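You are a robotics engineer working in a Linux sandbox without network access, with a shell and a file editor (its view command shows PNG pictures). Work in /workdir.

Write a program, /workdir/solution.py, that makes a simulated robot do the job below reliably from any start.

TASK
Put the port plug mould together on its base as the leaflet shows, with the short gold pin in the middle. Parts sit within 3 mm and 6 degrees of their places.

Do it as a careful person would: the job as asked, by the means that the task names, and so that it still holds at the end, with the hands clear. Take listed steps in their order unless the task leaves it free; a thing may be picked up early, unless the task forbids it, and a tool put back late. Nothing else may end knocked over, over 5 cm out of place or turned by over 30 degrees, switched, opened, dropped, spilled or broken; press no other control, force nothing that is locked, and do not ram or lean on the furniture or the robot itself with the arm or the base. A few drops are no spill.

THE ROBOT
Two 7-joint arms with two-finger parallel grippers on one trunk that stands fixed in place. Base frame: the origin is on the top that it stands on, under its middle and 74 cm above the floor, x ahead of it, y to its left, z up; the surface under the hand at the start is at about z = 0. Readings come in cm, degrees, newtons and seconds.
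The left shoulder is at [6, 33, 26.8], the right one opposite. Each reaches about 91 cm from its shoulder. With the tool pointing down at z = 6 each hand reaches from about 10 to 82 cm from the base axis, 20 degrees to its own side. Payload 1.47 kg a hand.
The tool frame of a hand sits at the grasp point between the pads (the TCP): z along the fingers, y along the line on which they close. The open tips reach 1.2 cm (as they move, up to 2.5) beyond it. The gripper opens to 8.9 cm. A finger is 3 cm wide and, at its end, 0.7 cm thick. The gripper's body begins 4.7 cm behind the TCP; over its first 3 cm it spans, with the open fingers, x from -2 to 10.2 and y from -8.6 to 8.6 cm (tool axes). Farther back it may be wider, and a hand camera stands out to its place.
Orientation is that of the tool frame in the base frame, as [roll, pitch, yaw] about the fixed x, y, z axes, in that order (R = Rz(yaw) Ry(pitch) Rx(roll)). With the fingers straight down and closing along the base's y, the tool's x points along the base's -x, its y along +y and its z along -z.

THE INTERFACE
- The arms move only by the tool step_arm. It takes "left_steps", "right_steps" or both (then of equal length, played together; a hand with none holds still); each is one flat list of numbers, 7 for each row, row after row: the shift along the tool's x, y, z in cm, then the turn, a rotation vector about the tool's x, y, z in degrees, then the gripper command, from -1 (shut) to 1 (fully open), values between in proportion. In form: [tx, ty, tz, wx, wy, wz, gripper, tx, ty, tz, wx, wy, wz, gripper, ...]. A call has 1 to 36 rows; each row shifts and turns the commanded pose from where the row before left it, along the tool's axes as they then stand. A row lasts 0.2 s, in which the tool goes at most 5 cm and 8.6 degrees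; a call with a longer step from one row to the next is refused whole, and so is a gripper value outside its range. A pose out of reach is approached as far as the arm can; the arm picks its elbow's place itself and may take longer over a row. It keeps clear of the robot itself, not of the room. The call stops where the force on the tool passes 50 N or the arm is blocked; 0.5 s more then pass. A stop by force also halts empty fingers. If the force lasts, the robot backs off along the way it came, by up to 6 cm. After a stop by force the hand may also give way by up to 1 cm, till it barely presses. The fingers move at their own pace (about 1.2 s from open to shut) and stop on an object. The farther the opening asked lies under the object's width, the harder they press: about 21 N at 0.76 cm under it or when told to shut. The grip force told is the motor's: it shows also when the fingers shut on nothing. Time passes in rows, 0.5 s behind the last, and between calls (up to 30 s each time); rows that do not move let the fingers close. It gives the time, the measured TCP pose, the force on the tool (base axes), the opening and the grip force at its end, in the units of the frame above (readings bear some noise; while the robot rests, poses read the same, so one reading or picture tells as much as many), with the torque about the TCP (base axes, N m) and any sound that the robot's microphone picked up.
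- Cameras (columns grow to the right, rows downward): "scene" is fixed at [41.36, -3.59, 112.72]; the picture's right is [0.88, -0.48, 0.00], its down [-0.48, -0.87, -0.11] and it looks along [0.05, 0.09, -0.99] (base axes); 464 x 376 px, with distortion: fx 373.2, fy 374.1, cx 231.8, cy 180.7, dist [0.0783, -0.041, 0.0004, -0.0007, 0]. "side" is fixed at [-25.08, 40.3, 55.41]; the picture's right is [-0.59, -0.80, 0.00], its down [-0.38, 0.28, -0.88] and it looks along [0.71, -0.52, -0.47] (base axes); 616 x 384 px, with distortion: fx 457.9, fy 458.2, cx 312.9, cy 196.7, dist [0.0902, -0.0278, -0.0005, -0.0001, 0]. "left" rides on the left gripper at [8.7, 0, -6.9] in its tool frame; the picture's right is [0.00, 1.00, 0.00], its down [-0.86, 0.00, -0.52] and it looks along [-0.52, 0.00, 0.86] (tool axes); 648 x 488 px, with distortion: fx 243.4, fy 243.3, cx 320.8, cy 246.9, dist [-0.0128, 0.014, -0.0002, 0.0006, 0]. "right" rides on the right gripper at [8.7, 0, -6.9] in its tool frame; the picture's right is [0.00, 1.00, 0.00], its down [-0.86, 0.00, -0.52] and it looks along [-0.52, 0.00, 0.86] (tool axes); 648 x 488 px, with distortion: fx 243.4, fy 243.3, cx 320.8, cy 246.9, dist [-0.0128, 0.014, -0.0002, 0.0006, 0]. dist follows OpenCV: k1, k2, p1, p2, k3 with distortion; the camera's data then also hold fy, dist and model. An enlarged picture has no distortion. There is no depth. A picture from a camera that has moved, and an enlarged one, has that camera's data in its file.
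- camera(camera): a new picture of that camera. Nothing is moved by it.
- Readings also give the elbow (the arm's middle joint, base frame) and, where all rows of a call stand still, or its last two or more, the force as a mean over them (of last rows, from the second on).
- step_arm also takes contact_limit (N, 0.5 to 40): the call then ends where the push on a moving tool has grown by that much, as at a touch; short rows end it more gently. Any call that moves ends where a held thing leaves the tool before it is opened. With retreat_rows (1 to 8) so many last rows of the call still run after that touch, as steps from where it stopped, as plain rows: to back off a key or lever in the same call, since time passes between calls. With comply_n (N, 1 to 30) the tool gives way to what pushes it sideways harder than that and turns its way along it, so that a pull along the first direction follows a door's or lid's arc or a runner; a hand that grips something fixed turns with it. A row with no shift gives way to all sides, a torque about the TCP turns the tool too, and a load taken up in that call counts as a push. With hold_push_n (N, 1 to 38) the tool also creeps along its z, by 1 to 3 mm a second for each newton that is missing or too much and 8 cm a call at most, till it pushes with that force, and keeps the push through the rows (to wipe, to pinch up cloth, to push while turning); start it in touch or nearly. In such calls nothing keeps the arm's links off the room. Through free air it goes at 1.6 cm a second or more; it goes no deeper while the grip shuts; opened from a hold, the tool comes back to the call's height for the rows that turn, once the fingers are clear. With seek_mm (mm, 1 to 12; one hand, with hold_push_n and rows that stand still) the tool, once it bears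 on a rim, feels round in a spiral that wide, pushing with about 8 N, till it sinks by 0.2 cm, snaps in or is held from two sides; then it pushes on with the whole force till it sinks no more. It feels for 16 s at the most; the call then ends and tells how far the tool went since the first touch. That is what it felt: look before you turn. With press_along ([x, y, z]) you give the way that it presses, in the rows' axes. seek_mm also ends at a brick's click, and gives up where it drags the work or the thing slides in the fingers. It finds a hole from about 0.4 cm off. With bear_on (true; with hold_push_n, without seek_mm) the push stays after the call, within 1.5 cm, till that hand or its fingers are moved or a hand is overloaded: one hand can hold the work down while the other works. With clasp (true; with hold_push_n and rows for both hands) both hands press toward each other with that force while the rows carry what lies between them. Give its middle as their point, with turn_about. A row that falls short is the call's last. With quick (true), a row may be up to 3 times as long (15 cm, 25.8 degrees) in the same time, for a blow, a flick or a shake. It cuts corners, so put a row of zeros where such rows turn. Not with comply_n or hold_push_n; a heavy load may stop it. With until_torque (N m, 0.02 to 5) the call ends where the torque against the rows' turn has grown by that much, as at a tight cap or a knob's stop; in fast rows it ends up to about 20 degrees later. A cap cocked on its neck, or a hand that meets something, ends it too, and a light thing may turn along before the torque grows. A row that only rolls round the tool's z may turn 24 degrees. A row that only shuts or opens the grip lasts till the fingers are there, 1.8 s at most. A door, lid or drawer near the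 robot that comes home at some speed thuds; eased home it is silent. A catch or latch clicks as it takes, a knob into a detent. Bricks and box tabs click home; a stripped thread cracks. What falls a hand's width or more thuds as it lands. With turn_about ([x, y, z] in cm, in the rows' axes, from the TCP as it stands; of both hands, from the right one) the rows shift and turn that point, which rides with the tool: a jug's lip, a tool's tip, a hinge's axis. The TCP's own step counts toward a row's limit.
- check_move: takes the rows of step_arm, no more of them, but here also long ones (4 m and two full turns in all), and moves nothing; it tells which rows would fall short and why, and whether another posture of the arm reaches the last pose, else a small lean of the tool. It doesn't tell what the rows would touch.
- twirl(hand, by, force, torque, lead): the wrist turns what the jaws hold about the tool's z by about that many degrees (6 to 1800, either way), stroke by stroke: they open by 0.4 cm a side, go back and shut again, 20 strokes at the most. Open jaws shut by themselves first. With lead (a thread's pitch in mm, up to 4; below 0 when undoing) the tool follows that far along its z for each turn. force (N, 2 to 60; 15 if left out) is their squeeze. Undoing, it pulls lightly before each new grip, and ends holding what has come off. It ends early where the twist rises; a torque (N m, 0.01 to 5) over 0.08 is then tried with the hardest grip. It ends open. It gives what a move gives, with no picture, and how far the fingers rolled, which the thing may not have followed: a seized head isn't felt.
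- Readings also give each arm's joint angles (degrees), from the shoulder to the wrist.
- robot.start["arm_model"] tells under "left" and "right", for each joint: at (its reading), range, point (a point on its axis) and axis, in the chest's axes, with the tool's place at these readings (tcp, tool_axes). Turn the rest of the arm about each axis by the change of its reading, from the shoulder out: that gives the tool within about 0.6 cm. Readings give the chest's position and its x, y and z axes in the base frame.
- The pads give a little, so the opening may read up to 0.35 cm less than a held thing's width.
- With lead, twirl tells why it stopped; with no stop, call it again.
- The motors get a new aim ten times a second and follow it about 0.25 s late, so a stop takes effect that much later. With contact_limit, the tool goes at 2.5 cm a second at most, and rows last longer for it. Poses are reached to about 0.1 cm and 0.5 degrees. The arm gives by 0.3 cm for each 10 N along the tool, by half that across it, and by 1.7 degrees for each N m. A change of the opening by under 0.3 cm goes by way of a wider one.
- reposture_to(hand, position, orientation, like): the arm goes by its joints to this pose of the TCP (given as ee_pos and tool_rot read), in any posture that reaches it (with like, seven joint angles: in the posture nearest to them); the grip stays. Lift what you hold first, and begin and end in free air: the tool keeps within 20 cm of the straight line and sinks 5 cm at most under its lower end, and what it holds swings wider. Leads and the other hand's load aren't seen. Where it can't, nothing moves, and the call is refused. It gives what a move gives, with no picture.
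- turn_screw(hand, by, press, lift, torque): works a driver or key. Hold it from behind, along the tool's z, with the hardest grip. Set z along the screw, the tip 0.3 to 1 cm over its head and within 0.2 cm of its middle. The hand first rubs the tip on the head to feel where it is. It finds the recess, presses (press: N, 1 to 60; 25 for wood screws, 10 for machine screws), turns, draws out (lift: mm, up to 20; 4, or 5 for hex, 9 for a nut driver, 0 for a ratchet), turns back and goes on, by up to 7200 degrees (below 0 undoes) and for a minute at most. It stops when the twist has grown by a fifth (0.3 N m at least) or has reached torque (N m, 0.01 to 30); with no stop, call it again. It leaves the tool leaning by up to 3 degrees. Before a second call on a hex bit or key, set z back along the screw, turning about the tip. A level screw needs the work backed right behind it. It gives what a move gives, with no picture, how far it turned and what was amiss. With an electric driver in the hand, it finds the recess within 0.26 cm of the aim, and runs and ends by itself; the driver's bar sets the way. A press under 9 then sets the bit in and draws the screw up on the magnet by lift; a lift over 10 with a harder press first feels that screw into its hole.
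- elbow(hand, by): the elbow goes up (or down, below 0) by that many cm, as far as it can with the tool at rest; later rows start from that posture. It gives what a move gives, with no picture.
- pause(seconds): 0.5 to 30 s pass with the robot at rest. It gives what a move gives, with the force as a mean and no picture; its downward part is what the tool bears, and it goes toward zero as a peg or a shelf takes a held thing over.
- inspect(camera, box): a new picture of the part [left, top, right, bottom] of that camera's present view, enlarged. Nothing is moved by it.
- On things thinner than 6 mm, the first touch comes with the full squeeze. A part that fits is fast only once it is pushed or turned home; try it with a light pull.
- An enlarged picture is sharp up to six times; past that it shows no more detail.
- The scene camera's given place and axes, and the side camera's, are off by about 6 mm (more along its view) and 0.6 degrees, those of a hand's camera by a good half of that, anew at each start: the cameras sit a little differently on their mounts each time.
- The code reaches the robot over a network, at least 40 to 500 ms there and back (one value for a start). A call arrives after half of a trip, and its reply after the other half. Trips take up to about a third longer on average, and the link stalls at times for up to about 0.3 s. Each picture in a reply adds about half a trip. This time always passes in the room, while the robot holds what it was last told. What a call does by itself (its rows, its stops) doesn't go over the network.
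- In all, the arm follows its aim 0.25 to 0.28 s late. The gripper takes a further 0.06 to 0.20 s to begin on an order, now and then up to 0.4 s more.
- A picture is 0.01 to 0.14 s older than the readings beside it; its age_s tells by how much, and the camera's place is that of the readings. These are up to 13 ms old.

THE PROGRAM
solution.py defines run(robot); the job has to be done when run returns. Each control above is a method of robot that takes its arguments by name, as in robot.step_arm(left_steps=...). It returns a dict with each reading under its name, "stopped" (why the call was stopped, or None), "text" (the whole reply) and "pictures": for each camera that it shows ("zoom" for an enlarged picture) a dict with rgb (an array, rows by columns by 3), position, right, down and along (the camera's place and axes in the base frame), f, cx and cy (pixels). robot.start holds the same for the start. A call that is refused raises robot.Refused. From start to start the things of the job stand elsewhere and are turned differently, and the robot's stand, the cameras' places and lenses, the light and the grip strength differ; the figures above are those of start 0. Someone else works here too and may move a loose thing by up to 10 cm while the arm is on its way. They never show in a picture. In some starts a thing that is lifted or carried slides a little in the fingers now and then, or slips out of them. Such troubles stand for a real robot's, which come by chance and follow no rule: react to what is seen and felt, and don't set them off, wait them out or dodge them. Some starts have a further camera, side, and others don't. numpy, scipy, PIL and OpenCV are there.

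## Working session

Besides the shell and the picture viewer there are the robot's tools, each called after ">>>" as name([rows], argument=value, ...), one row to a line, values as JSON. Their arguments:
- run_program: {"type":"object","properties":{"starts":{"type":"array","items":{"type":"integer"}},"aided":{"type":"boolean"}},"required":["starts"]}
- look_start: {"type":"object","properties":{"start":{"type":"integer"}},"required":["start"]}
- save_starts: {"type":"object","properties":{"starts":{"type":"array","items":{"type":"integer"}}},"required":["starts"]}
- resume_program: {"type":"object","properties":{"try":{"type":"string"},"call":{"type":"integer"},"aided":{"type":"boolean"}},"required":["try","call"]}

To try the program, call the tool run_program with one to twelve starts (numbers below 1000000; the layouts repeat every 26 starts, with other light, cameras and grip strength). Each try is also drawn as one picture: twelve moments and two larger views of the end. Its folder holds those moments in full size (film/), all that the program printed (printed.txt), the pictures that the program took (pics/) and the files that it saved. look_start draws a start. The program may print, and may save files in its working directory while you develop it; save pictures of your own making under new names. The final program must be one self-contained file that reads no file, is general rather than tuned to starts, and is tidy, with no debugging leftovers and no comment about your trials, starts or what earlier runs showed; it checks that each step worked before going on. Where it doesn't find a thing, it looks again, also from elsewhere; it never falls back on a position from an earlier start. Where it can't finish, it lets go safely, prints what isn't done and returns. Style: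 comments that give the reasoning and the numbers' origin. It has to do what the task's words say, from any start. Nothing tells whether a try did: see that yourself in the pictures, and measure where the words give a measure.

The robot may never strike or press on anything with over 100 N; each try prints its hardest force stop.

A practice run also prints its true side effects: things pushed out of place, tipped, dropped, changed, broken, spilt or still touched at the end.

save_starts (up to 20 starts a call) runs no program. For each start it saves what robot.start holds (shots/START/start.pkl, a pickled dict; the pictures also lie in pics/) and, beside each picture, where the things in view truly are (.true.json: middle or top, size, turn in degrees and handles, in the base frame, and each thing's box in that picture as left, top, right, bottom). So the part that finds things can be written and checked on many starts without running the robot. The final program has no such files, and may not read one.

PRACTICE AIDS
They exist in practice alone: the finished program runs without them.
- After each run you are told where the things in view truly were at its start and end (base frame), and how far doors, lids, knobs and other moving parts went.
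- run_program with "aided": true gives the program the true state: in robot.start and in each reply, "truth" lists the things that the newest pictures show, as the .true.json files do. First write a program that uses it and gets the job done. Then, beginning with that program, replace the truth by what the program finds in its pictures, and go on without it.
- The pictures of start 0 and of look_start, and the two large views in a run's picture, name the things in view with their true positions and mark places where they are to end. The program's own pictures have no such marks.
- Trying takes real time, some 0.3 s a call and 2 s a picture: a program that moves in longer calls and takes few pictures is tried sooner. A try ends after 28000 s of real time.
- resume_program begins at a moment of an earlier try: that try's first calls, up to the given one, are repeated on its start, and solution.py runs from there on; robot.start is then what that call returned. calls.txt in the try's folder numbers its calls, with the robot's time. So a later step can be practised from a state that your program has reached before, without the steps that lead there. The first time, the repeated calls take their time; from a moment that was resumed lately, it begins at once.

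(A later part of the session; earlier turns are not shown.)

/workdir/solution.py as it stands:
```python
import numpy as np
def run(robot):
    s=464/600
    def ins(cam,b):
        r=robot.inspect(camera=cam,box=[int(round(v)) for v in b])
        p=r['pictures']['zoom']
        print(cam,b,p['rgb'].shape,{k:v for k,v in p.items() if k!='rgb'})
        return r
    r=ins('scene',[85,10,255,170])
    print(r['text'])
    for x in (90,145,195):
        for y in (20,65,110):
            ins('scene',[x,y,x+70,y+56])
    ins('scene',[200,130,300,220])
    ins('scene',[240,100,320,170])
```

View /workdir/tmp/a.png

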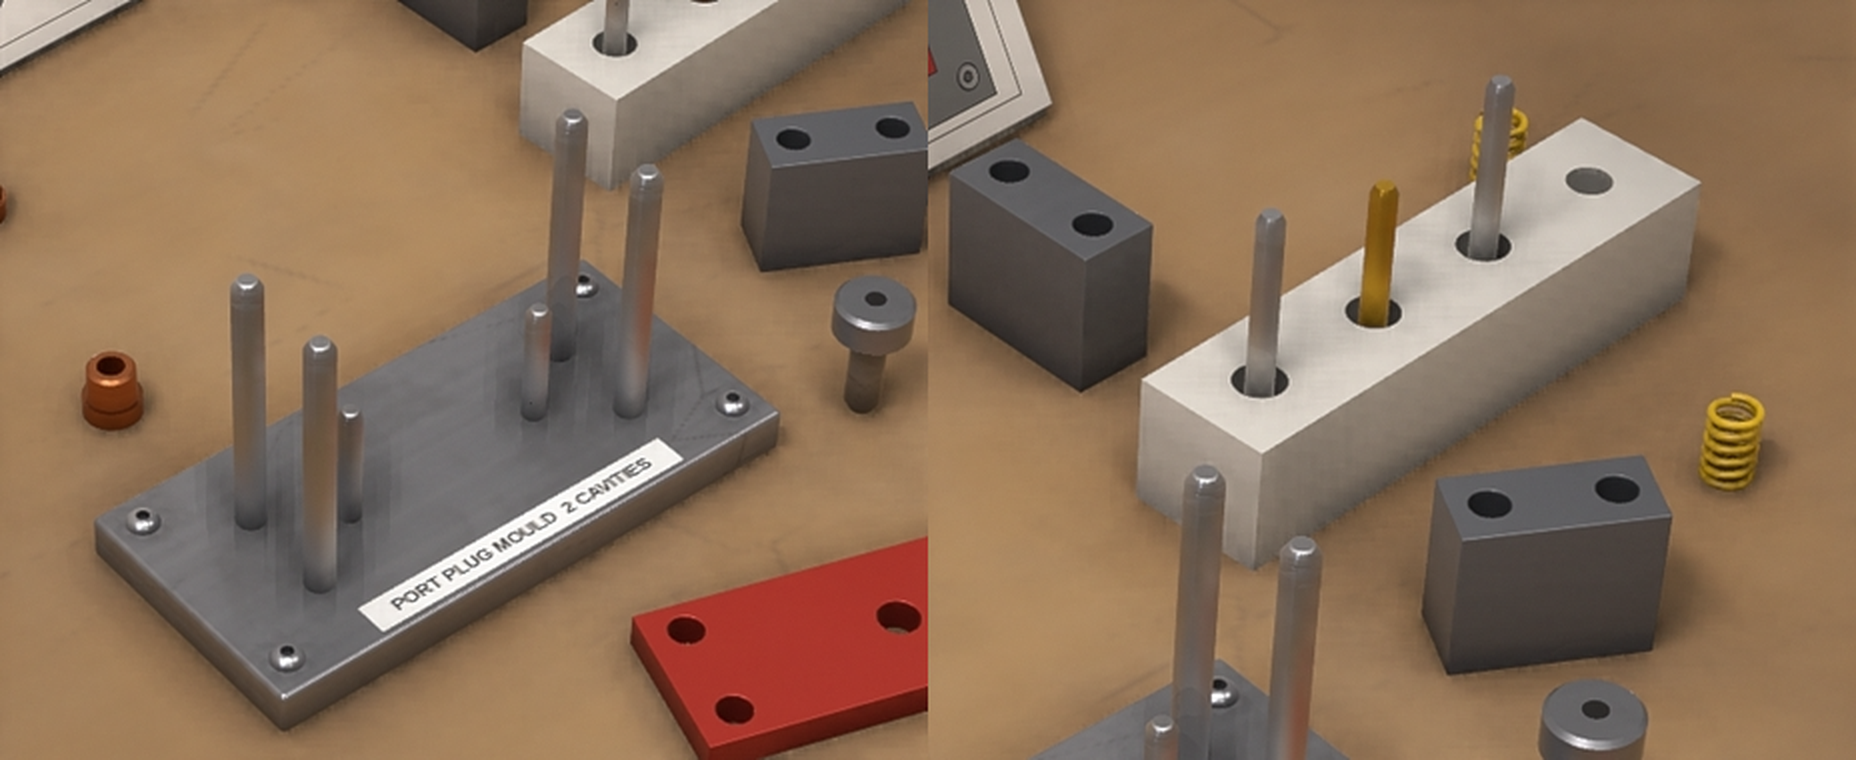

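View /workdir/runs/003_start22/film.png

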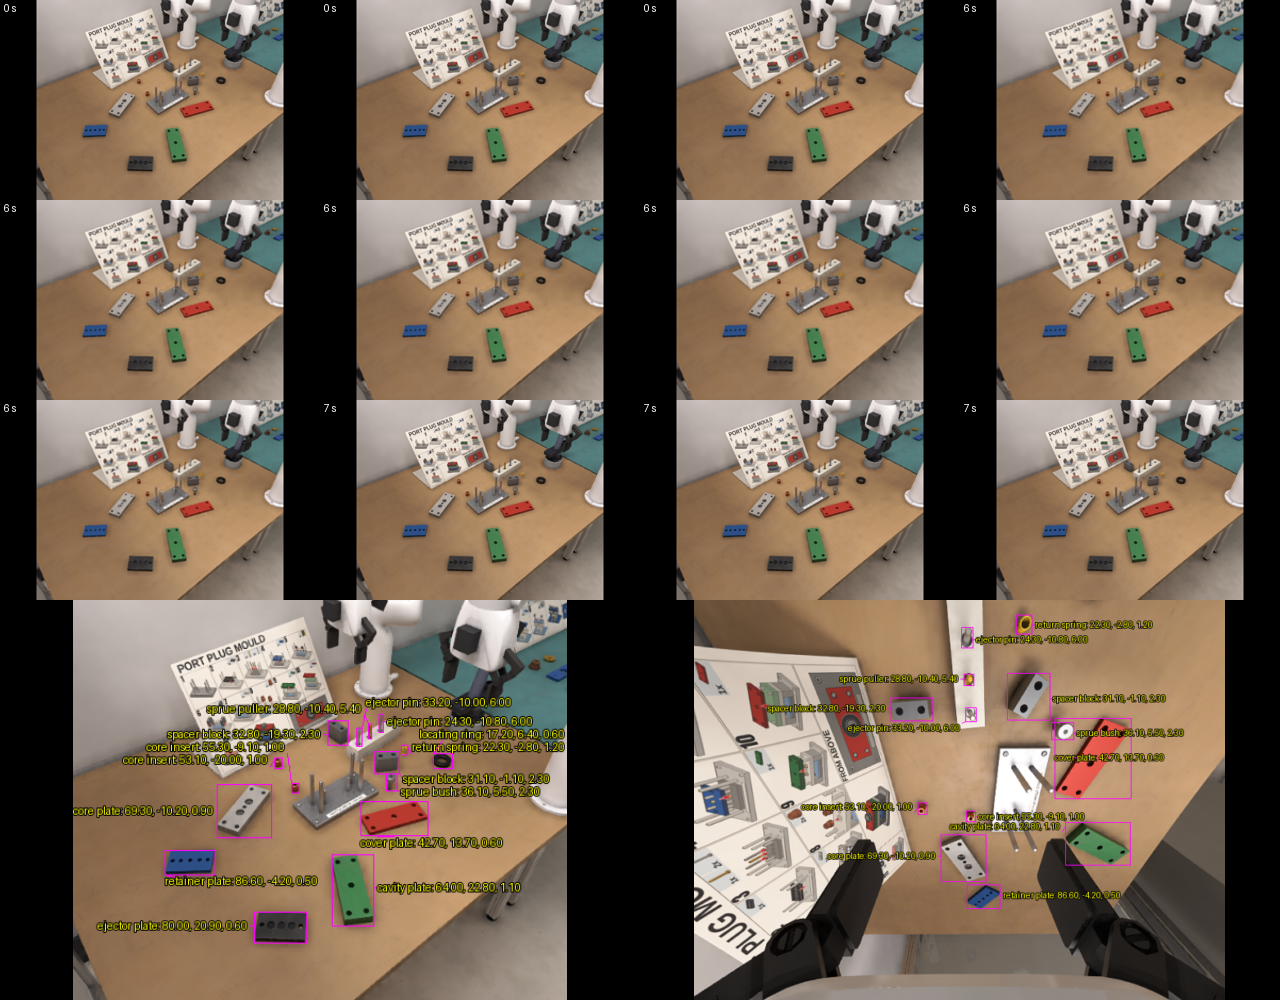

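```bash
cd /workdir; mkdir -p dev; cat > dev/mini.py <<'EOF'
import numpy as np, pickle, time
from scipy.spatial.transform import Rotation as Rot
def Rz(a): return Rot.from_euler('z',a,degrees=True).as_matrix()
def Ry(a): return Rot.from_euler('y',a,degrees=True).as_matrix()
def Rx(a): return Rot.from_euler('x',a,degrees=True).as_matrix()
DOWN=np.diag([-1.,1,-1])
class Mini:
    def __init__(s,robot):
        s.r=robot; s.last=robot.start; s.g={'left':1,'right':1}; s.log=[]
    def pose(s,h):
        return np.array(s.last[h+'_ee_pos'],float), Rot.from_euler('xyz',s.last[h+'_tool_rot'],degrees=True).as_matrix()
    def rows(s,h,p1,R1,g,step=4.0,turn=8.0):
        p0,R0=s.pose(h)
        rv=Rot.from_matrix(R0.T@R1).as_rotvec(degrees=True)
        n=int(max(1,np.ceil(np.linalg.norm(p1-p0)/step),np.ceil(np.linalg.norm(rv)/turn)))
        rows=[];R=R0
        for i in range(n):
            rows.append(list(R.T@(p1-p0)/n)+list(rv/n)+[g])
            R=R@Rot.from_rotvec(rv/n,degrees=True).as_matrix()
        return rows
    def go(s,h,p,R=None,g=None,step=4.0,**kw):
        if g is not None: s.g[h]=g
        if R is None: R=s.pose(h)[1]
        rows=s.rows(h,np.array(p,float),R,s.g[h],step)
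        for i in range(0,len(rows),36):
            t=time.time()
            s.last=s.r.step_arm(**{h+'_steps':[float(v) for r in rows[i:i+36] for v in r]},**kw)
            p1,R1=s.pose(h)
            print('go',h,np.round(p,2),'err',np.round(p1-p,2),np.round(Rot.from_matrix(R1@R.T).as_rotvec(degrees=True),2),s.last['stopped'],list(s.last['pictures']),'t',s.last['time'],'real %.1f'%(time.time()-t))
        return s.last
    def keep(s,tag,r):
        s.log.append((tag,r,{k:v for k,v in s.last.items() if k!='pictures'}))
    def cam(s,h,tag=''):
        r=s.r.camera(camera=h); s.keep(tag,r); return r['pictures'][h]
    def zoomat(s,h,pic,P,z,tag=''):
        d=np.array(P)-pic['position']
        u=pic['f']*d@pic['right']/(d@pic['along'])+pic['cx']; v=pic['f']*d@pic['down']/(d@pic['along'])+pic['cy']
        H,W=pic['rgb'].shape[:2]
        w,hh=W/z,H/z
        l=min(max(u-w/2,0),W-w); t=min(max(v-hh/2,0),H-hh)
        r=s.r.inspect(camera=h,box=[int(l),int(t),int(l+w),int(t+hh)]); s.keep(tag,r); return r['pictures']['zoom']
    def save(s,name='log.pkl'):
        pickle.dump(s.log,open(name,'wb'))
EOF
cat dev/mini.py > solution.py; cat >> solution.py <<'EOF'
def run(robot):
    import os
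    print(os.getcwd(), [a for a in dir(robot) if not a.startswith('_')])
    m=Mini(robot)
    r=m.go('left',[45,20,25],DOWN)
    print(r['text']); print({k:v for k,v in r.items() if k not in('text','pictures','truth')})
    r=robot.check_move(left_steps=[-10,0,0,0,0,0,1, -20,0,0,0,0,0,1,-20,0,0,0,0,0,1])
    print({k:v for k,v in r.items() if k not in('pictures','truth')})
    r=robot.camera(camera='left'); print({k:v for k,v in r.items() if k not in('pictures','truth')})
    r=robot.pause(seconds=0.5); print({k:v for k,v in r.items() if k not in('pictures','truth')})
    m.go('right',[30,-28,40],DOWN)
    # base survey
    B=np.array([50.5,1.0,3])
    for yaw,tilt,dz in [(0,0,20),(-45,0,20),(-90,0,20),(-135,0,20),(-90,25,20),(-45,25,24),(0,25,20),(45,15,18),(0,-15,17)]:
        R=Rz(yaw)@Ry(tilt)@DOWN
        cdir=R@np.array([-0.52,0,0.856])
        c=B-cdir*(dz+6)/abs(cdir[2])+R@np.array([-1,0,0])*1
        p=c-R@np.array([8.7,0,-6.9])
        m.go('left',p,R)
        pic=m.cam('left','base')
        m.zoomat('left',pic,B+[0,0,2],2.4,'basez')
    m.save()
EOF
```

```text
(no output)
```

>>> run_program(starts=[22])

```text
start 22: the program ran to its end; ended at 36 s after 32 calls; force stops 0; side effects: none; picture: runs/004_start22/film.png
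truly, at the start (base frame, cm): ejector plate middle [80.0, 20.9, 0.6], turned -40.0 degrees; retainer plate middle [86.6, -4.2, 0.5], turned 144.0 degrees; core plate middle [69.3, -10.2, 0.9], turned 28.0 degrees; cavity plate middle [64.0, 22.8, 1.1], turned -119.0 degrees; cover plate middle [42.7, 13.7, 0.6], turned 162.0 degrees; sprue puller middle [28.8, -10.4, 5.4], turned -175.0 degrees; spacer block middle [32.8, -19.3, 2.3], turned -177.0 degrees; ejector pin middle [33.2, -10.0, 6.0], turned -175.0 degrees; return spring middle [22.3, -2.8, 1.2], turned -124.0 degrees; core insert middle [55.3, -9.1, 1.0], turned 114.0 degrees; spacer block middle [31.1, -1.1, 2.3], turned -118.0 degrees; ejector pin middle [24.3, -10.8, 6.0], turned -175.0 degrees; return spring middle [17.7, -16.7, 1.2], turned -77.0 degrees; core insert middle [53.1, -20.0, 1.0], turned 7.0 degrees; sprue bush middle [36.1, 5.5, 2.3], turned 161.0 degrees; locating ring middle [17.2, 6.4, 0.6], turned 6.0 degrees
truly, at the end (base frame, cm): ejector plate middle [80.0, 20.9, 0.6], turned -40.0 degrees; retainer plate middle [86.6, -4.2, 0.5], turned 144.0 degrees; core plate middle [69.3, -10.2, 0.9], turned 28.0 degrees; cavity plate middle [64.0, 22.8, 1.1], turned -119.0 degrees; cover plate middle [42.7, 13.7, 0.6], turned 162.0 degrees; sprue puller middle [28.8, -10.4, 5.4], turned -175.0 degrees; spacer block middle [32.8, -19.3, 2.3], turned -177.0 degrees; ejector pin middle [33.2, -10.0, 6.0], turned -175.0 degrees; return spring middle [22.3, -2.8, 1.2], turned -124.0 degrees; core insert middle [55.3, -9.1, 1.0], turned 114.0 degrees; spacer block middle [31.1, -1.1, 2.3], turned -118.0 degrees; ejector pin middle [24.3, -10.8, 6.0], turned -175.0 degrees; return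 spring middle [17.7, -16.7, 1.2], turned -77.0 degrees; core insert middle [53.1, -20.0, 1.0], turned 7.0 degrees; sprue bush middle [36.1, 5.5, 2.3], turned 161.0 degrees; locating ring middle [17.2, 6.4, 0.6], turned 6.0 degrees
per_width: 8.88\nleft_gripper_force: 0.1\nleft_joint angles: [64.2, -16.5, -41.8, 125.6, -11.8, 67.2, -151.7]\nleft_elbow: [6.94, 38.49, 56.04]\nright_ee_pos: [37.28, -11.98, 31.48]\nright_tool_rot: [-180.0, 0.0, -180.0]\nright_force: [0.0, 0.0, 0.4]\nright_mean force: [0.15, 0.08, 0.23]\nright_torque: [0.04, -0.01, -0.02]\nright_gripper_width: 8.87\nright_gripper_force: 0.0\nright_joint angles: [45.9, -20.2, -10.1, 122.6, -3.6, 77.4, -142.8]\nright_elbow: [3.04, -37.64, 56.21]\nchest position: [-0.01, -0.01, 26.8]\nchest axes: [[1.0, 0.0, 0.0], [0.0, 1.0, 0.0], [0.0, 0.0, 1.0]]', 'time': 3.8, 'left_ee_pos': [45.01, 20.07, 25.07], 'left_tool_rot': [-180.0, 0.0, 180.0], 'left_force': [-0.8, 0.2, -0.2], 'left_mean force': [-0.14, -0.03, 0.08], 'left_torque': [-0.04, 0.0, -0.04], 'left_gripper_width': 8.88, 'left_gripper_force': 0.1, 'left_joint angles': [64.2, -16.5, -41.8, 125.6, -11.8, 67.2, -151.7], 'left_elbow': [6.94, 38.49, 56.04], 'right_ee_pos': [37.28, -11.98, 31.48], 'right_tool_rot': [-180.0, 0.0, -180.0], 'right_force': [0.0, 0.0, 0.4], 'right_mean force': [0.15, 0.08, 0.23], 'right_torque': [0.04, -0.01, -0.02], 'right_gripper_width': 8.87, 'right_gripper_force': 0.0, 'right_joint angles': [45.9, -20.2, -10.1, 122.6, -3.6, 77.4, -142.8], 'right_elbow': [3.04, -37.64, 56.21], 'chest position': [-0.01, -0.01, 26.8], 'chest axes': [[1.0, 0.0, 0.0], [0.0, 1.0, 0.0], [0.0, 0.0, 1.0]]}
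go right [ 30 -28  40] err [ 6.49 14.19 -7.64] [-0.1 -0.   0.2] stopped in row 3 (right hand): the arm was blocked (forearm on something outside); the commanded pose is now the measured one [] t 5.9 real 1.3
go left [44.41  1.   22.1 ] err [0.06 0.   0.05] [-0.  -0.   0.1] None [] t 8.5 real 2.2
go left [46.19  5.31 22.1 ] err [-0.08 -0.09  0.  ] [-0.14 -0.    0.1 ] None [] t 14.3 real 2.9
go left [50.5   7.09 22.1 ] err [-1.49 -0.57 -0.13] [-1.00e-01 -1.00e-02  1.51e+01] None [] t 17.3 real 1.6
go left [54.81  5.31 22.1 ] err [-5.81  1.2  -0.1 ] [ 5.00e-02 -2.30e-01  6.02e+01] None [] t 19.4 real 0.8
go left [50.5  -2.01 18.65] err [-1.45  8.37  3.32] [-24.48  -3.07  15.01] None [] t 21.6 real 0.7
go left [52.32 -0.82 22.65] err [-0.01 -0.01  0.05] [ 0.26 -0.12  0.07] None [] t 25.0 real 1.8
go left [53.51  1.   18.65] err [0.05 0.   0.01] [-0.09  0.   -0.36] None [] t 28.3 real 1.8
go left [50.91  1.41 17.82] err [-0.07 -0.01 -0.02] [ 0.08 -0.35  0.05] None [] t 31.3 real 1.3
go left [37.61  1.   21.85] err [0.01 0.04 0.1 ] [-0.1   0.1   0.17] None [] t 34.6 real 1.6
```

```bash
cd /workdir; cut -c1-1500 runs/004_start22/printed.txt | head -60 | grep -v '^go' | cut -c1-700; ls runs/004_start22
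```

```text
/workdir/runs/004_start22 ['Refused', 'start']
time: 1.5
left_ee_pos: [45.04, 20.06, 25.09]
left_tool_rot: [179.9, -0.3, -179.9]
left_force: [0.4, 0.1, -0.4]
left_torque: [0.0, 0.0, 0.01]
left_gripper_width: 8.88
left_gripper_force: 0.0
left_joint angles: [64.4, -16.1, -41.9, 125.3, -11.6, 67.6, -151.9]
left_elbow: [7.25, 38.82, 56.01]
right_ee_pos: [37.28, -11.97, 31.49]
right_tool_rot: [-180.0, 0.0, -180.0]
right_force: [0.2, 0.3, 0.6]
right_torque: [-0.01, 0.0, 0.0]
right_gripper_width: 8.87
right_gripper_force: 0.1
right_joint angles: [45.9, -20.3, -10.1, 122.6, -3.6, 77.4, -142.8]
right_elbow: [3.04, -37.64, 56.21]
left joints allow a turn about the tool's z of: [60.0, -330.0]
chest position: [-0.01, -0.01, 26.8]
chest axes: [[1.0, 0.0, 0.0], [0.0, 1.0, 0.0], [0.0, 0.0, 1.0]]
{'stopped': None, 'time': 1.5, 'left_ee_pos': [45.04, 20.06, 25.09], 'left_tool_rot': [179.9, -0.3, -179.9], 'left_force': [0.4, 0.1, -0.4], 'left_torque': [0.0, 0.0, 0.01], 'left_gripper_width': 8.88, 'left_gripper_force': 0.0, 'left_joint angles': [64.4, -16.1, -41.9, 125.3, -11.6, 67.6, -151.9], 'left_elbow': [7.25, 38.82, 56.01], 'right_ee_pos': [37.28, -11.97, 31.49], 'right_tool_rot': [-180.0, 0.0, -180.0], 'right_force': [0.2, 0.3, 0.6], 'right_torque': [-0.01, 0.0, 0.0], 'right_gripper_width': 8.87, 'right_gripper_force': 0.1, 'right_joint angles': [45.9, -20.3, -10.1, 122.6, -3.6, 77.4, -142.8], 'right_elbow': [3.04, -37.64, 56.21], "left joints allow a turn about the tool's z of": 
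{'stopped': None, 'text': 'left hand would fall short: row 2, 3 (row 2: the arm is stretched; short by 2.0 cm and 0.0 degrees; no clear posture reaches the last pose from here)', 'left hand would fall short': 'row 2, 3 (row 2: the arm is stretched; short by 2.0 cm and 0.0 degrees; no clear posture reaches the last pose from here)'}
{'stopped': None, 'text': 'taken', 'taken': ''}
{'stopped': None, 'text': 'time: 3.8\nleft_ee_pos: [45.01, 20.07, 25.07]\nleft_tool_rot: [-180.0, 0.0, 180.0]\nleft_force: [-0.8, 0.2, -0.2]\nleft_mean force: [-0.14, -0.03, 0.08]\nleft_torque: [-0.04, 0.0, -0.04]\nleft_gripper_width: 8.88\nleft_gripper_force: 0.1\nleft_joint angles: [64.2, -16.5, -41.8, 125.6, -11.8, 67.2, -151.7]\nleft_elbow: [6.94, 38.49, 56.04]\nright_ee_pos: [37.28, -11.98, 31.48]\nright_tool_rot: [-180.0, 0.0, -180.0]\nright_force: [0.0, 0.0, 0.4]\nright_mean force: [0.15, 0.08, 0.23]\nright_torque: [0.04, -0.01, -0.02]\nright_gripper_width: 8.87\nright_gripper_force: 0.0\nright_joint angles: [45.9, -20.2, -10.1, 122.6, -3.6, 77.4, -142.8]\nright_elbow: [3.04, -37.64, 
calls.txt
film
film.png
log.pkl
pics
printed.txt
solution.py
```

View /workdir/runs/004_start22/film.png

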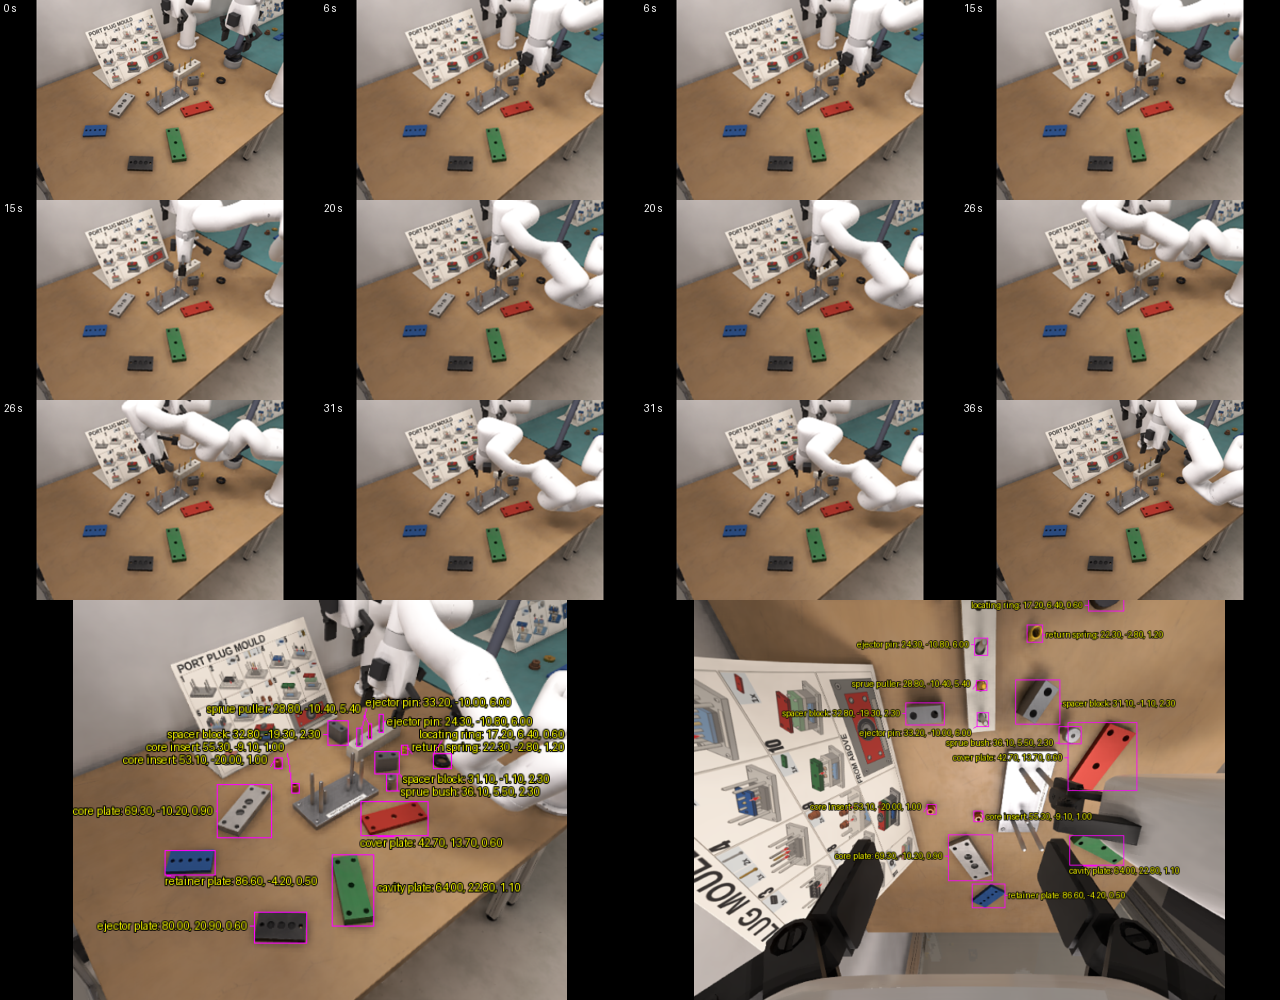

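```bash
cd /workdir; python3 -c "
import pickle
L=pickle.load(open('runs/004_start22/log.pkl','rb'))
for tag,r,last in L[::2]:
    print(last['left_ee_pos'],last['left_tool_rot'],last['left_joint angles'],last['left_elbow'],'|',last['right_joint angles'],last['right_elbow'])
    print('   ',[ (k,v) for k,v in last.items() if 'allow' in k or 'short' in k or k not in L[0][2]])
print(L[6][2]['text'])
"; cat runs/004_start22/calls.txt | head -12
```

```text
[44.47, 1.0, 22.15] [-180.0, 0.0, -179.9] [70.9, 7.3, -32.6, 110.6, 4.4, 63.3, -143.5] [11.46, 26.21, 55.25] | [38.7, -23.2, -5.2, 123.8, -2.2, 79.4, -145.9] [1.12, -37.88, 55.97]
    [("left joints allow a turn about the tool's z of", [30.0, -350.0])]
[46.11, 5.22, 22.1] [-179.9, 0.1, 135.1] [-41.2, 38.9, 92.4, 111.0, -40.4, 75.2, -160.9] [23.2, 41.2, 49.87] | [38.7, -23.2, -5.2, 123.8, -2.2, 79.4, -145.9] [1.12, -37.88, 55.97]
    [("left joints allow a turn about the tool's z of", [20.0, -360.0])]
[49.01, 6.52, 21.97] [-180.0, 0.1, 105.1] [-23.0, 94.4, 123.3, 102.8, -86.8, 123.3, -175.5] [34.95, 40.6, 27.39] | [38.7, -23.2, -5.2, 123.8, -2.2, 79.4, -145.9] [1.12, -37.88, 55.97]
    [('left hand out of reach, approached as far as the arm can', 'row 5 (row 5: joint 7 at its end (1 is at the shoulder); short by 0.7 cm and 7.0 degrees)'), ("left joints allow a turn about the tool's z of", [0.0, -350.0])]
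[49.0, 6.51, 22.0] [179.8, -0.1, 105.2] [-22.9, 94.2, 123.2, 102.8, -86.8, 123.4, -175.4] [34.78, 40.48, 27.42] | [38.7, -23.2, -5.3, 123.8, -2.2, 79.4, -145.9] [1.21, -37.46, 56.0]
    [('left hand out of reach, approached as far as the arm can', 'row 1 (row 1: joint 7 at its end (1 is at the shoulder); short by 0.7 cm and 8.0 degrees)'), ("left joints allow a turn about the tool's z of", [0.0, -350.0])]
[49.05, 6.36, 21.97] [-179.8, -0.4, 105.2] [-19.8, 97.9, 126.8, 102.1, -90.5, 127.9, -175.3] [35.27, 38.87, 25.9] | [38.7, -23.2, -5.2, 123.8, -2.2, 79.4, -145.9] [1.13, -37.53, 55.64]
    [('left hand out of reach, approached as far as the arm can', 'row 1 (row 1: joint 7 at its end (1 is at the shoulder); short by 2.2 cm and 7.0 degrees)'), ("left joints allow a turn about the tool's z of", [0.0, -350.0])]
[52.31, -0.83, 22.7] [179.7, -25.1, 135.2] [22.0, 74.9, 109.7, 29.4, -95.6, 137.6, -170.4] [30.08, 18.02, 36.21] | [38.7, -23.2, -5.2, 123.8, -2.2, 79.4, -145.9] [1.13, -37.53, 55.64]
    [("left joints allow a turn about the tool's z of", [0.0, -340.0])]
[53.56, 1.0, 18.66] [-179.9, -25.0, 179.6] [1.2, 89.6, 122.3, 54.2, -84.9, 129.6, -115.8] [35.39, 27.98, 29.59] | [38.7, -23.2, -5.2, 123.8, -2.2, 79.4, -145.9] [0.9, -37.69, 55.99]
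    [("left joints allow a turn about the tool's z of", [60.0, -290.0])]
[50.84, 1.4, 17.8] [-179.8, -14.7, -135.0] [-19.0, 100.6, 121.1, 93.4, -85.6, 114.3, -59.5] [35.13, 38.6, 24.06] | [38.7, -23.2, -5.2, 123.8, -2.2, 79.4, -145.9] [0.9, -37.69, 55.99]
    [("left joints allow a turn about the tool's z of", [110.0, -230.0])]
[37.62, 1.04, 21.95] [-179.9, 14.9, -179.8] [-19.7, 92.1, 121.9, 124.8, -88.7, 120.8, -79.0] [35.16, 38.58, 28.25] | [38.7, -23.2, -5.2, 123.8, -2.2, 79.4, -145.9] [1.08, -37.55, 55.86]
    [("left joints allow a turn about the tool's z of", [90.0, -250.0])]
time: 19.4
left_ee_pos: [49.0, 6.51, 22.0]
left_tool_rot: [179.8, -0.1, 105.2]
left_force: [-0.6, -0.6, -0.4]
left_torque: [0.02, 0.02, 0.01]
left_gripper_width: 8.88
left_gripper_force: 0.1
left_joint angles: [-22.9, 94.2, 123.2, 102.8, -86.8, 123.4, -175.4]
left_elbow: [34.78, 40.48, 27.42]
left hand out of reach, approached as far as the arm can: row 1 (row 1: joint 7 at its end (1 is at the shoulder); short by 0.7 cm and 8.0 degrees)
right_ee_pos: [36.48, -13.83, 32.36]
right_tool_rot: [-179.9, 0.0, -179.8]
right_force: [0.6, 0.4, 0.5]
right_torque: [0.01, -0.07, 0.01]
right_gripper_width: 8.87
right_gripper_force: 0.1
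right_joint angles: [38.7, -23.2, -5.3, 123.8, -2.2, 79.4, -145.9]
right_elbow: [1.21, -37.46, 56.0]
left joints allow a turn about the tool's z of: [0.0, -350.0]
chest position: [-0.01, -0.01, 26.8]
chest axes: [[1.0, 0.0, 0.0], [0.0, 1.0, 0.0], [0.0, 0.0, 1.0]]
hardest press of base, trunk or arm so far: 50 N
stops so far: 1
1 1.5 s step_arm
2 1.9 s check_move
3 2.2 s camera
4 3.8 s pause
5 5.9 s step_arm
6 8.5 s step_arm
7 8.9 s camera
8 9.4 s inspect
9 14.3 s step_arm
10 14.7 s camera
11 15.2 s inspect
12 17.3 s step_arm
```

```bash
cd /workdir; python3 -c "
from PIL import Image
import numpy as np,pickle
a=[np.array(Image.open(f'shots/{s}/pics/000_side.png').convert('RGB').resize((616,384))) for s in (22,0,1,5,16,17)]
Image.fromarray(np.vstack([np.hstack(a[:3]),np.hstack(a[3:])])).save('tmp/a.png')
for s in range(26):
    d=pickle.load(open(f'shots/{s}/start.pkl','rb'))
    print(s,d['right_elbow'],d['left_elbow'],d['right_joint angles'],d['left_joint angles'],d['pictures']['side']['position'])
"
```

```text
0 [3.14, -36.95, 56.17] [3.19, 41.39, 55.38] [38.6, -18.7, -15.1, 122.2, -5.0, 76.0, -154.6] [58.9, -26.3, -21.4, 120.1, -9.3, 84.8, -139.5] [-25.08  40.3   55.41]
1 [2.46, -42.08, 54.91] [2.32, 35.15, 56.2] [58.5, -28.4, -21.5, 122.4, -10.1, 84.4, -139.7] [25.6, -18.3, -4.3, 125.3, -1.4, 73.0, -158.1] [121.19 -36.46  50.52]
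2 [4.06, -47.29, 52.57] [3.92, 35.97, 56.33] [67.4, -35.5, -47.8, 114.3, -25.5, 91.2, -155.0] [44.1, -16.9, -7.1, 112.9, -2.1, 83.9, -142.5] [124.97 -25.12  54.91]
3 [4.66, -35.56, 56.51] [5.29, 49.31, 51.91] [45.0, -15.3, -7.1, 113.2, -1.9, 82.1, -141.6] [73.7, -39.9, -43.0, 126.9, -26.1, 85.1, -139.4] [-76.65 -13.22  56.95]
4 [12.84, -8.63, 42.75] [1.65, 37.35, 55.83] [-96.8, -63.1, 52.0, 113.3, 48.0, 109.1, 133.1] [39.8, -21.7, -5.7, 119.3, -2.1, 82.3, -145.2] [132.74 -48.17  52.59]
5 [4.42, -37.86, 56.2] [7.13, 52.12, 49.14] [54.4, -18.9, -16.0, 110.2, -5.1, 88.0, -140.7] [82.5, -47.1, -43.8, 120.7, -30.6, 96.1, -134.3] [-48.32  32.47  56.93]
6 [0.98, -37.57, 55.89] [2.11, 41.28, 55.03] [38.2, -23.0, -5.5, 112.7, -2.1, 90.2, -146.8] [53.9, -27.7, -18.1, 121.8, -8.4, 84.7, -141.5] [-14.26  31.6   84.23]
7 [6.34, -48.8, 51.89] [15.96, 29.68, 54.63] [77.3, -38.3, -46.6, 128.7, -27.2, 80.8, -137.7] [4.7, 11.4, 26.7, 84.4, -5.1, 85.4, -148.7] [135.76 -92.93  57.73]
8 [1.82, -45.41, 53.51] [3.37, 37.33, 56.14] [62.4, -35.2, -24.7, 123.2, -13.9, 89.5, -138.0] [46.2, -19.9, -10.1, 120.5, -3.5, 79.1, -142.6] [135.94 -50.18  48.85]
9 [5.09, -34.56, 56.51] [2.35, 48.21, 52.32] [42.4, -13.3, -4.0, 110.5, -0.9, 82.8, -141.4] [67.7, -40.4, -27.3, 122.5, -17.4, 94.4, -135.1] [-49.62 -12.86  42.38]
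10 [4.44, -35.84, 56.6] [4.23, 41.78, 55.5] [45.8, -16.3, -8.3, 118.4, -2.4, 77.8, -141.6] [65.7, -26.9, -25.3, 112.2, -11.2, 92.3, -137.6] [-36.78  18.42  51.04]
11 [3.55, -37.07, 56.38] [5.64, 48.48, 52.17] [46.5, -19.1, -10.0, 119.0, -3.3, 79.9, -142.4] [74.5, -38.0, -43.6, 126.3, -25.3, 83.9, -139.5] [-39.53  27.74  37.91]
12 [4.8, -35.17, 56.82] [1.88, 44.3, 54.2] [46.4, -14.6, -8.0, 112.0, -2.0, 82.4, -141.0] [59.7, -32.8, -23.2, 125.3, -12.4, 85.5, -139.1] [ 72.59  31.62 118.24]
13 [4.84, -37.5, 56.18] [-0.63, 38.61, 55.16] [56.7, -18.4, -17.8, 113.6, -5.5, 84.0, -139.6] [34.7, -26.6, -15.4, 125.5, -6.9, 80.4, -158.0] [-42.2   -3.58  44.92]
14 [5.67, -49.11, 52.06] [4.78, 35.68, 56.53] [76.0, -39.9, -42.3, 121.6, -25.6, 90.2, -139.0] [48.5, -15.8, -10.3, 116.7, -2.9, 78.9, -140.9] [108.84 -74.21  46.12]
15 [0.7, -37.08, 55.71] [11.99, 41.5, 54.75] [35.4, -22.9, -2.8, 121.5, -1.1, 81.4, -147.0] [97.3, -22.0, -66.6, 111.7, -20.6, 78.2, -143.3] [-37.9  -25.92  37.99]
16 [5.59, -33.38, 56.65] [11.03, 52.86, 48.61] [38.5, -11.6, 0.4, 111.9, 0.1, 79.7, -141.1] [90.7, -45.9, -65.8, 106.1, -41.1, 95.1, -150.9] [-48.15 -31.45  43.05]
17 [-6.23, -19.99, 50.57] [0.64, 46.4, 52.67] [-39.7, -46.5, 23.7, 129.5, 17.0, 94.2, 158.4] [59.9, -38.0, -23.1, 123.8, -14.1, 91.8, -139.1] [-53.35  -0.44  49.18]
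18 [10.72, -28.03, 55.73] [5.22, 24.95, 55.45] [43.9, 2.9, 4.3, 103.2, -0.2, 73.9, -131.7] [-65.9, -24.0, 31.3, 123.0, 12.4, 78.1, 140.5] [-58.41 -14.54  51.15]
19 [0.44, -37.4, 55.88] [3.54, 40.89, 55.42] [35.3, -24.0, -3.2, 121.5, -1.3, 82.5, -147.5] [58.3, -25.1, -20.7, 119.9, -8.7, 83.8, -139.6] [-66.18   4.93  71.1 ]
20 [13.72, -27.77, 55.11] [1.65, 28.31, 55.71] [25.7, 8.1, 14.7, 93.6, -2.1, 78.5, -139.3] [-34.8, -21.9, 15.8, 121.6, 5.9, 79.5, 158.9] [-53.81 -27.23  35.87]
21 [5.12, -49.53, 51.74] [3.31, 35.6, 56.36] [74.9, -40.3, -42.9, 125.1, -26.2, 87.1, -139.0] [38.5, -17.3, -2.6, 115.7, -0.8, 81.6, -143.9] [129.35 -32.06  55.2 ]
22 [3.04, -37.64, 56.21] [1.89, 45.84, 53.29] [45.9, -20.3, -10.1, 122.6, -3.6, 77.4, -142.8] [62.3, -36.5, -24.8, 124.8, -14.5, 89.1, -137.8] [-29.43 -21.86  48.1 ]
23 [7.27, -31.19, 56.53] [7.37, 27.63, 55.96] [38.5, -6.5, 3.5, 108.9, 0.4, 77.6, -138.1] [-64.2, -16.1, 40.3, 115.5, 10.6, 77.1, 152.6] [-42.08 -11.05  60.58]
24 [10.86, -28.2, 55.78] [4.59, 28.96, 55.97] [43.2, 2.9, 4.6, 91.3, -0.2, 85.8, -132.1] [-44.7, -16.9, 21.8, 121.1, 6.4, 74.8, 154.6] [-38.93 -26.05  54.48]
25 [5.28, -34.33, 56.44] [1.15, 47.26, 52.26] [43.7, -13.2, -5.0, 112.5, -1.1, 80.6, -141.0] [63.3, -40.0, -24.8, 122.8, -15.7, 94.3, -137.4] [-46.83 -16.42  41.69]
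```

View /workdir/tmp/a.png

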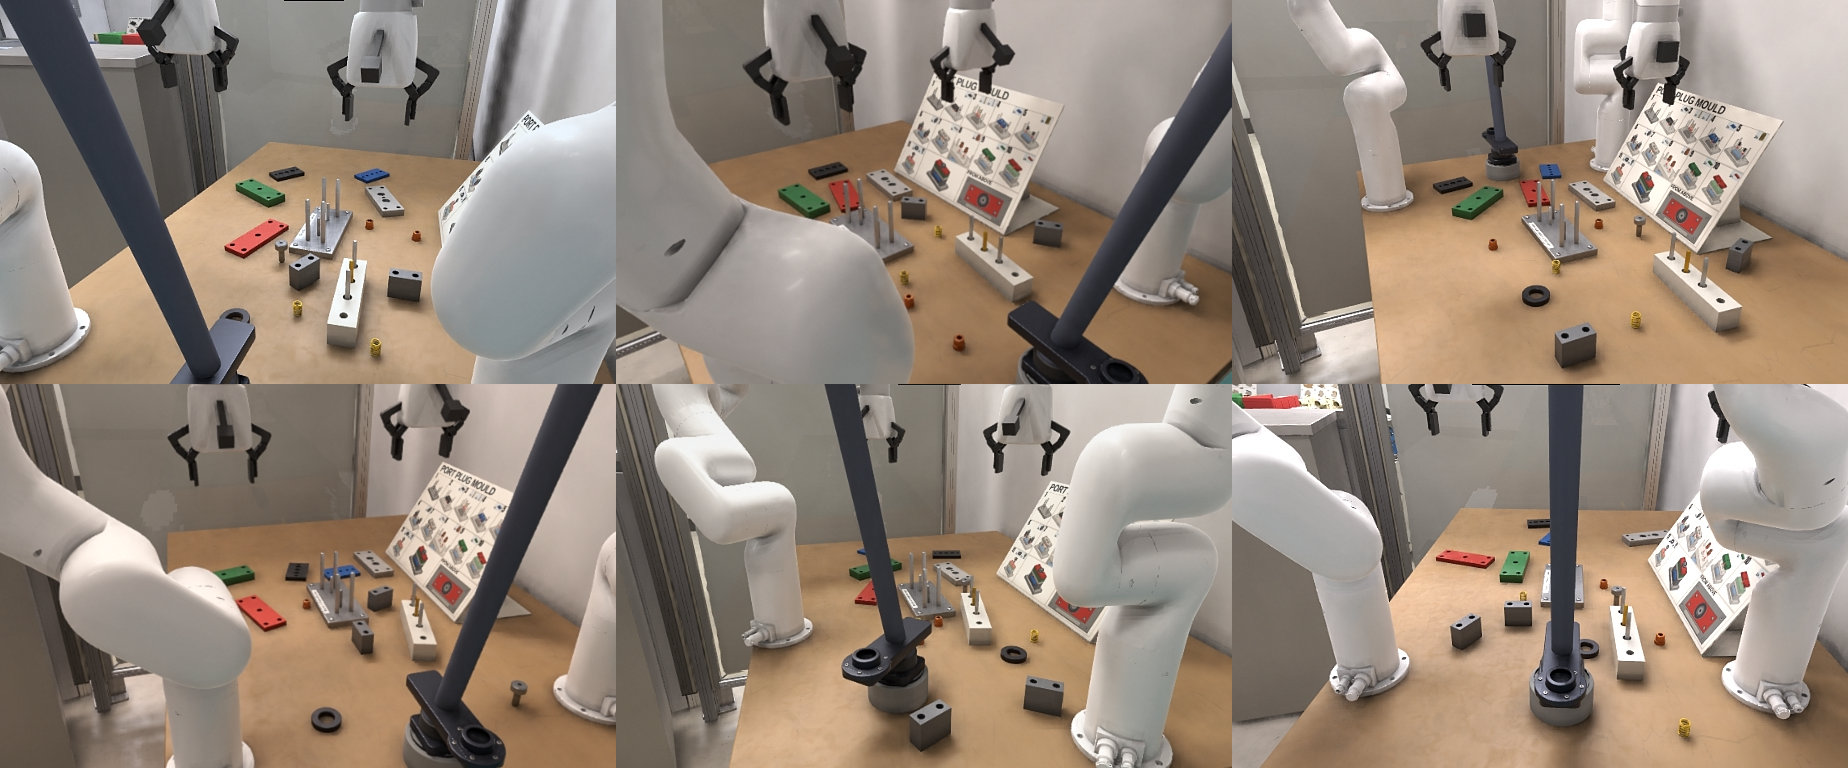

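```bash
cd /workdir; python3 -c "
from PIL import Image
import numpy as np,pickle
L=pickle.load(open('runs/004_start22/log.pkl','rb'))
a=[r['pictures']['zoom']['rgb'] for tag,r,last in L if tag=='basez']
print([x.shape for x in a])
a=[a[i] for i in (0,1,2,5,6,8)]
Image.fromarray(np.vstack([np.hstack(a[:3]),np.hstack(a[3:])])).save('tmp/a.png')
print({k:v for k,v in L[1][1]['pictures']['zoom'].items() if k!='rgb'})
print({k:v for k,v in L[0][1]['pictures']['left'].items() if k!='rgb'})
"
```

```text
[(488, 648, 3), (488, 648, 3), (488, 648, 3), (488, 648, 3), (488, 648, 3), (488, 648, 3), (488, 648, 3), (488, 648, 3), (488, 648, 3)]
{'position': array([35.69,  1.01, 29.04]), 'right': array([ 0.0014,  1.    , -0.    ]), 'down': array([ 0.8559, -0.0011,  0.5172]), 'along': array([ 5.172e-01, -8.000e-04, -8.559e-01]), 'f': 582.2, 'cx': 326.2, 'cy': 239.9, 'age_s': 0.034}
{'position': array([35.7 ,  1.01, 29.05]), 'right': array([ 1.3e-03,  1.0e+00, -3.0e-04]), 'down': array([ 0.8559, -0.001 ,  0.5173]), 'along': array([ 0.5173, -0.0009, -0.8559]), 'f': 243.4, 'cx': 320.8, 'cy': 246.9, 'fy': 243.3, 'dist': array([-0.0128,  0.014 , -0.0002,  0.0006,  0.    ]), 'model': 'radial', 'age_s': 0.04}
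```

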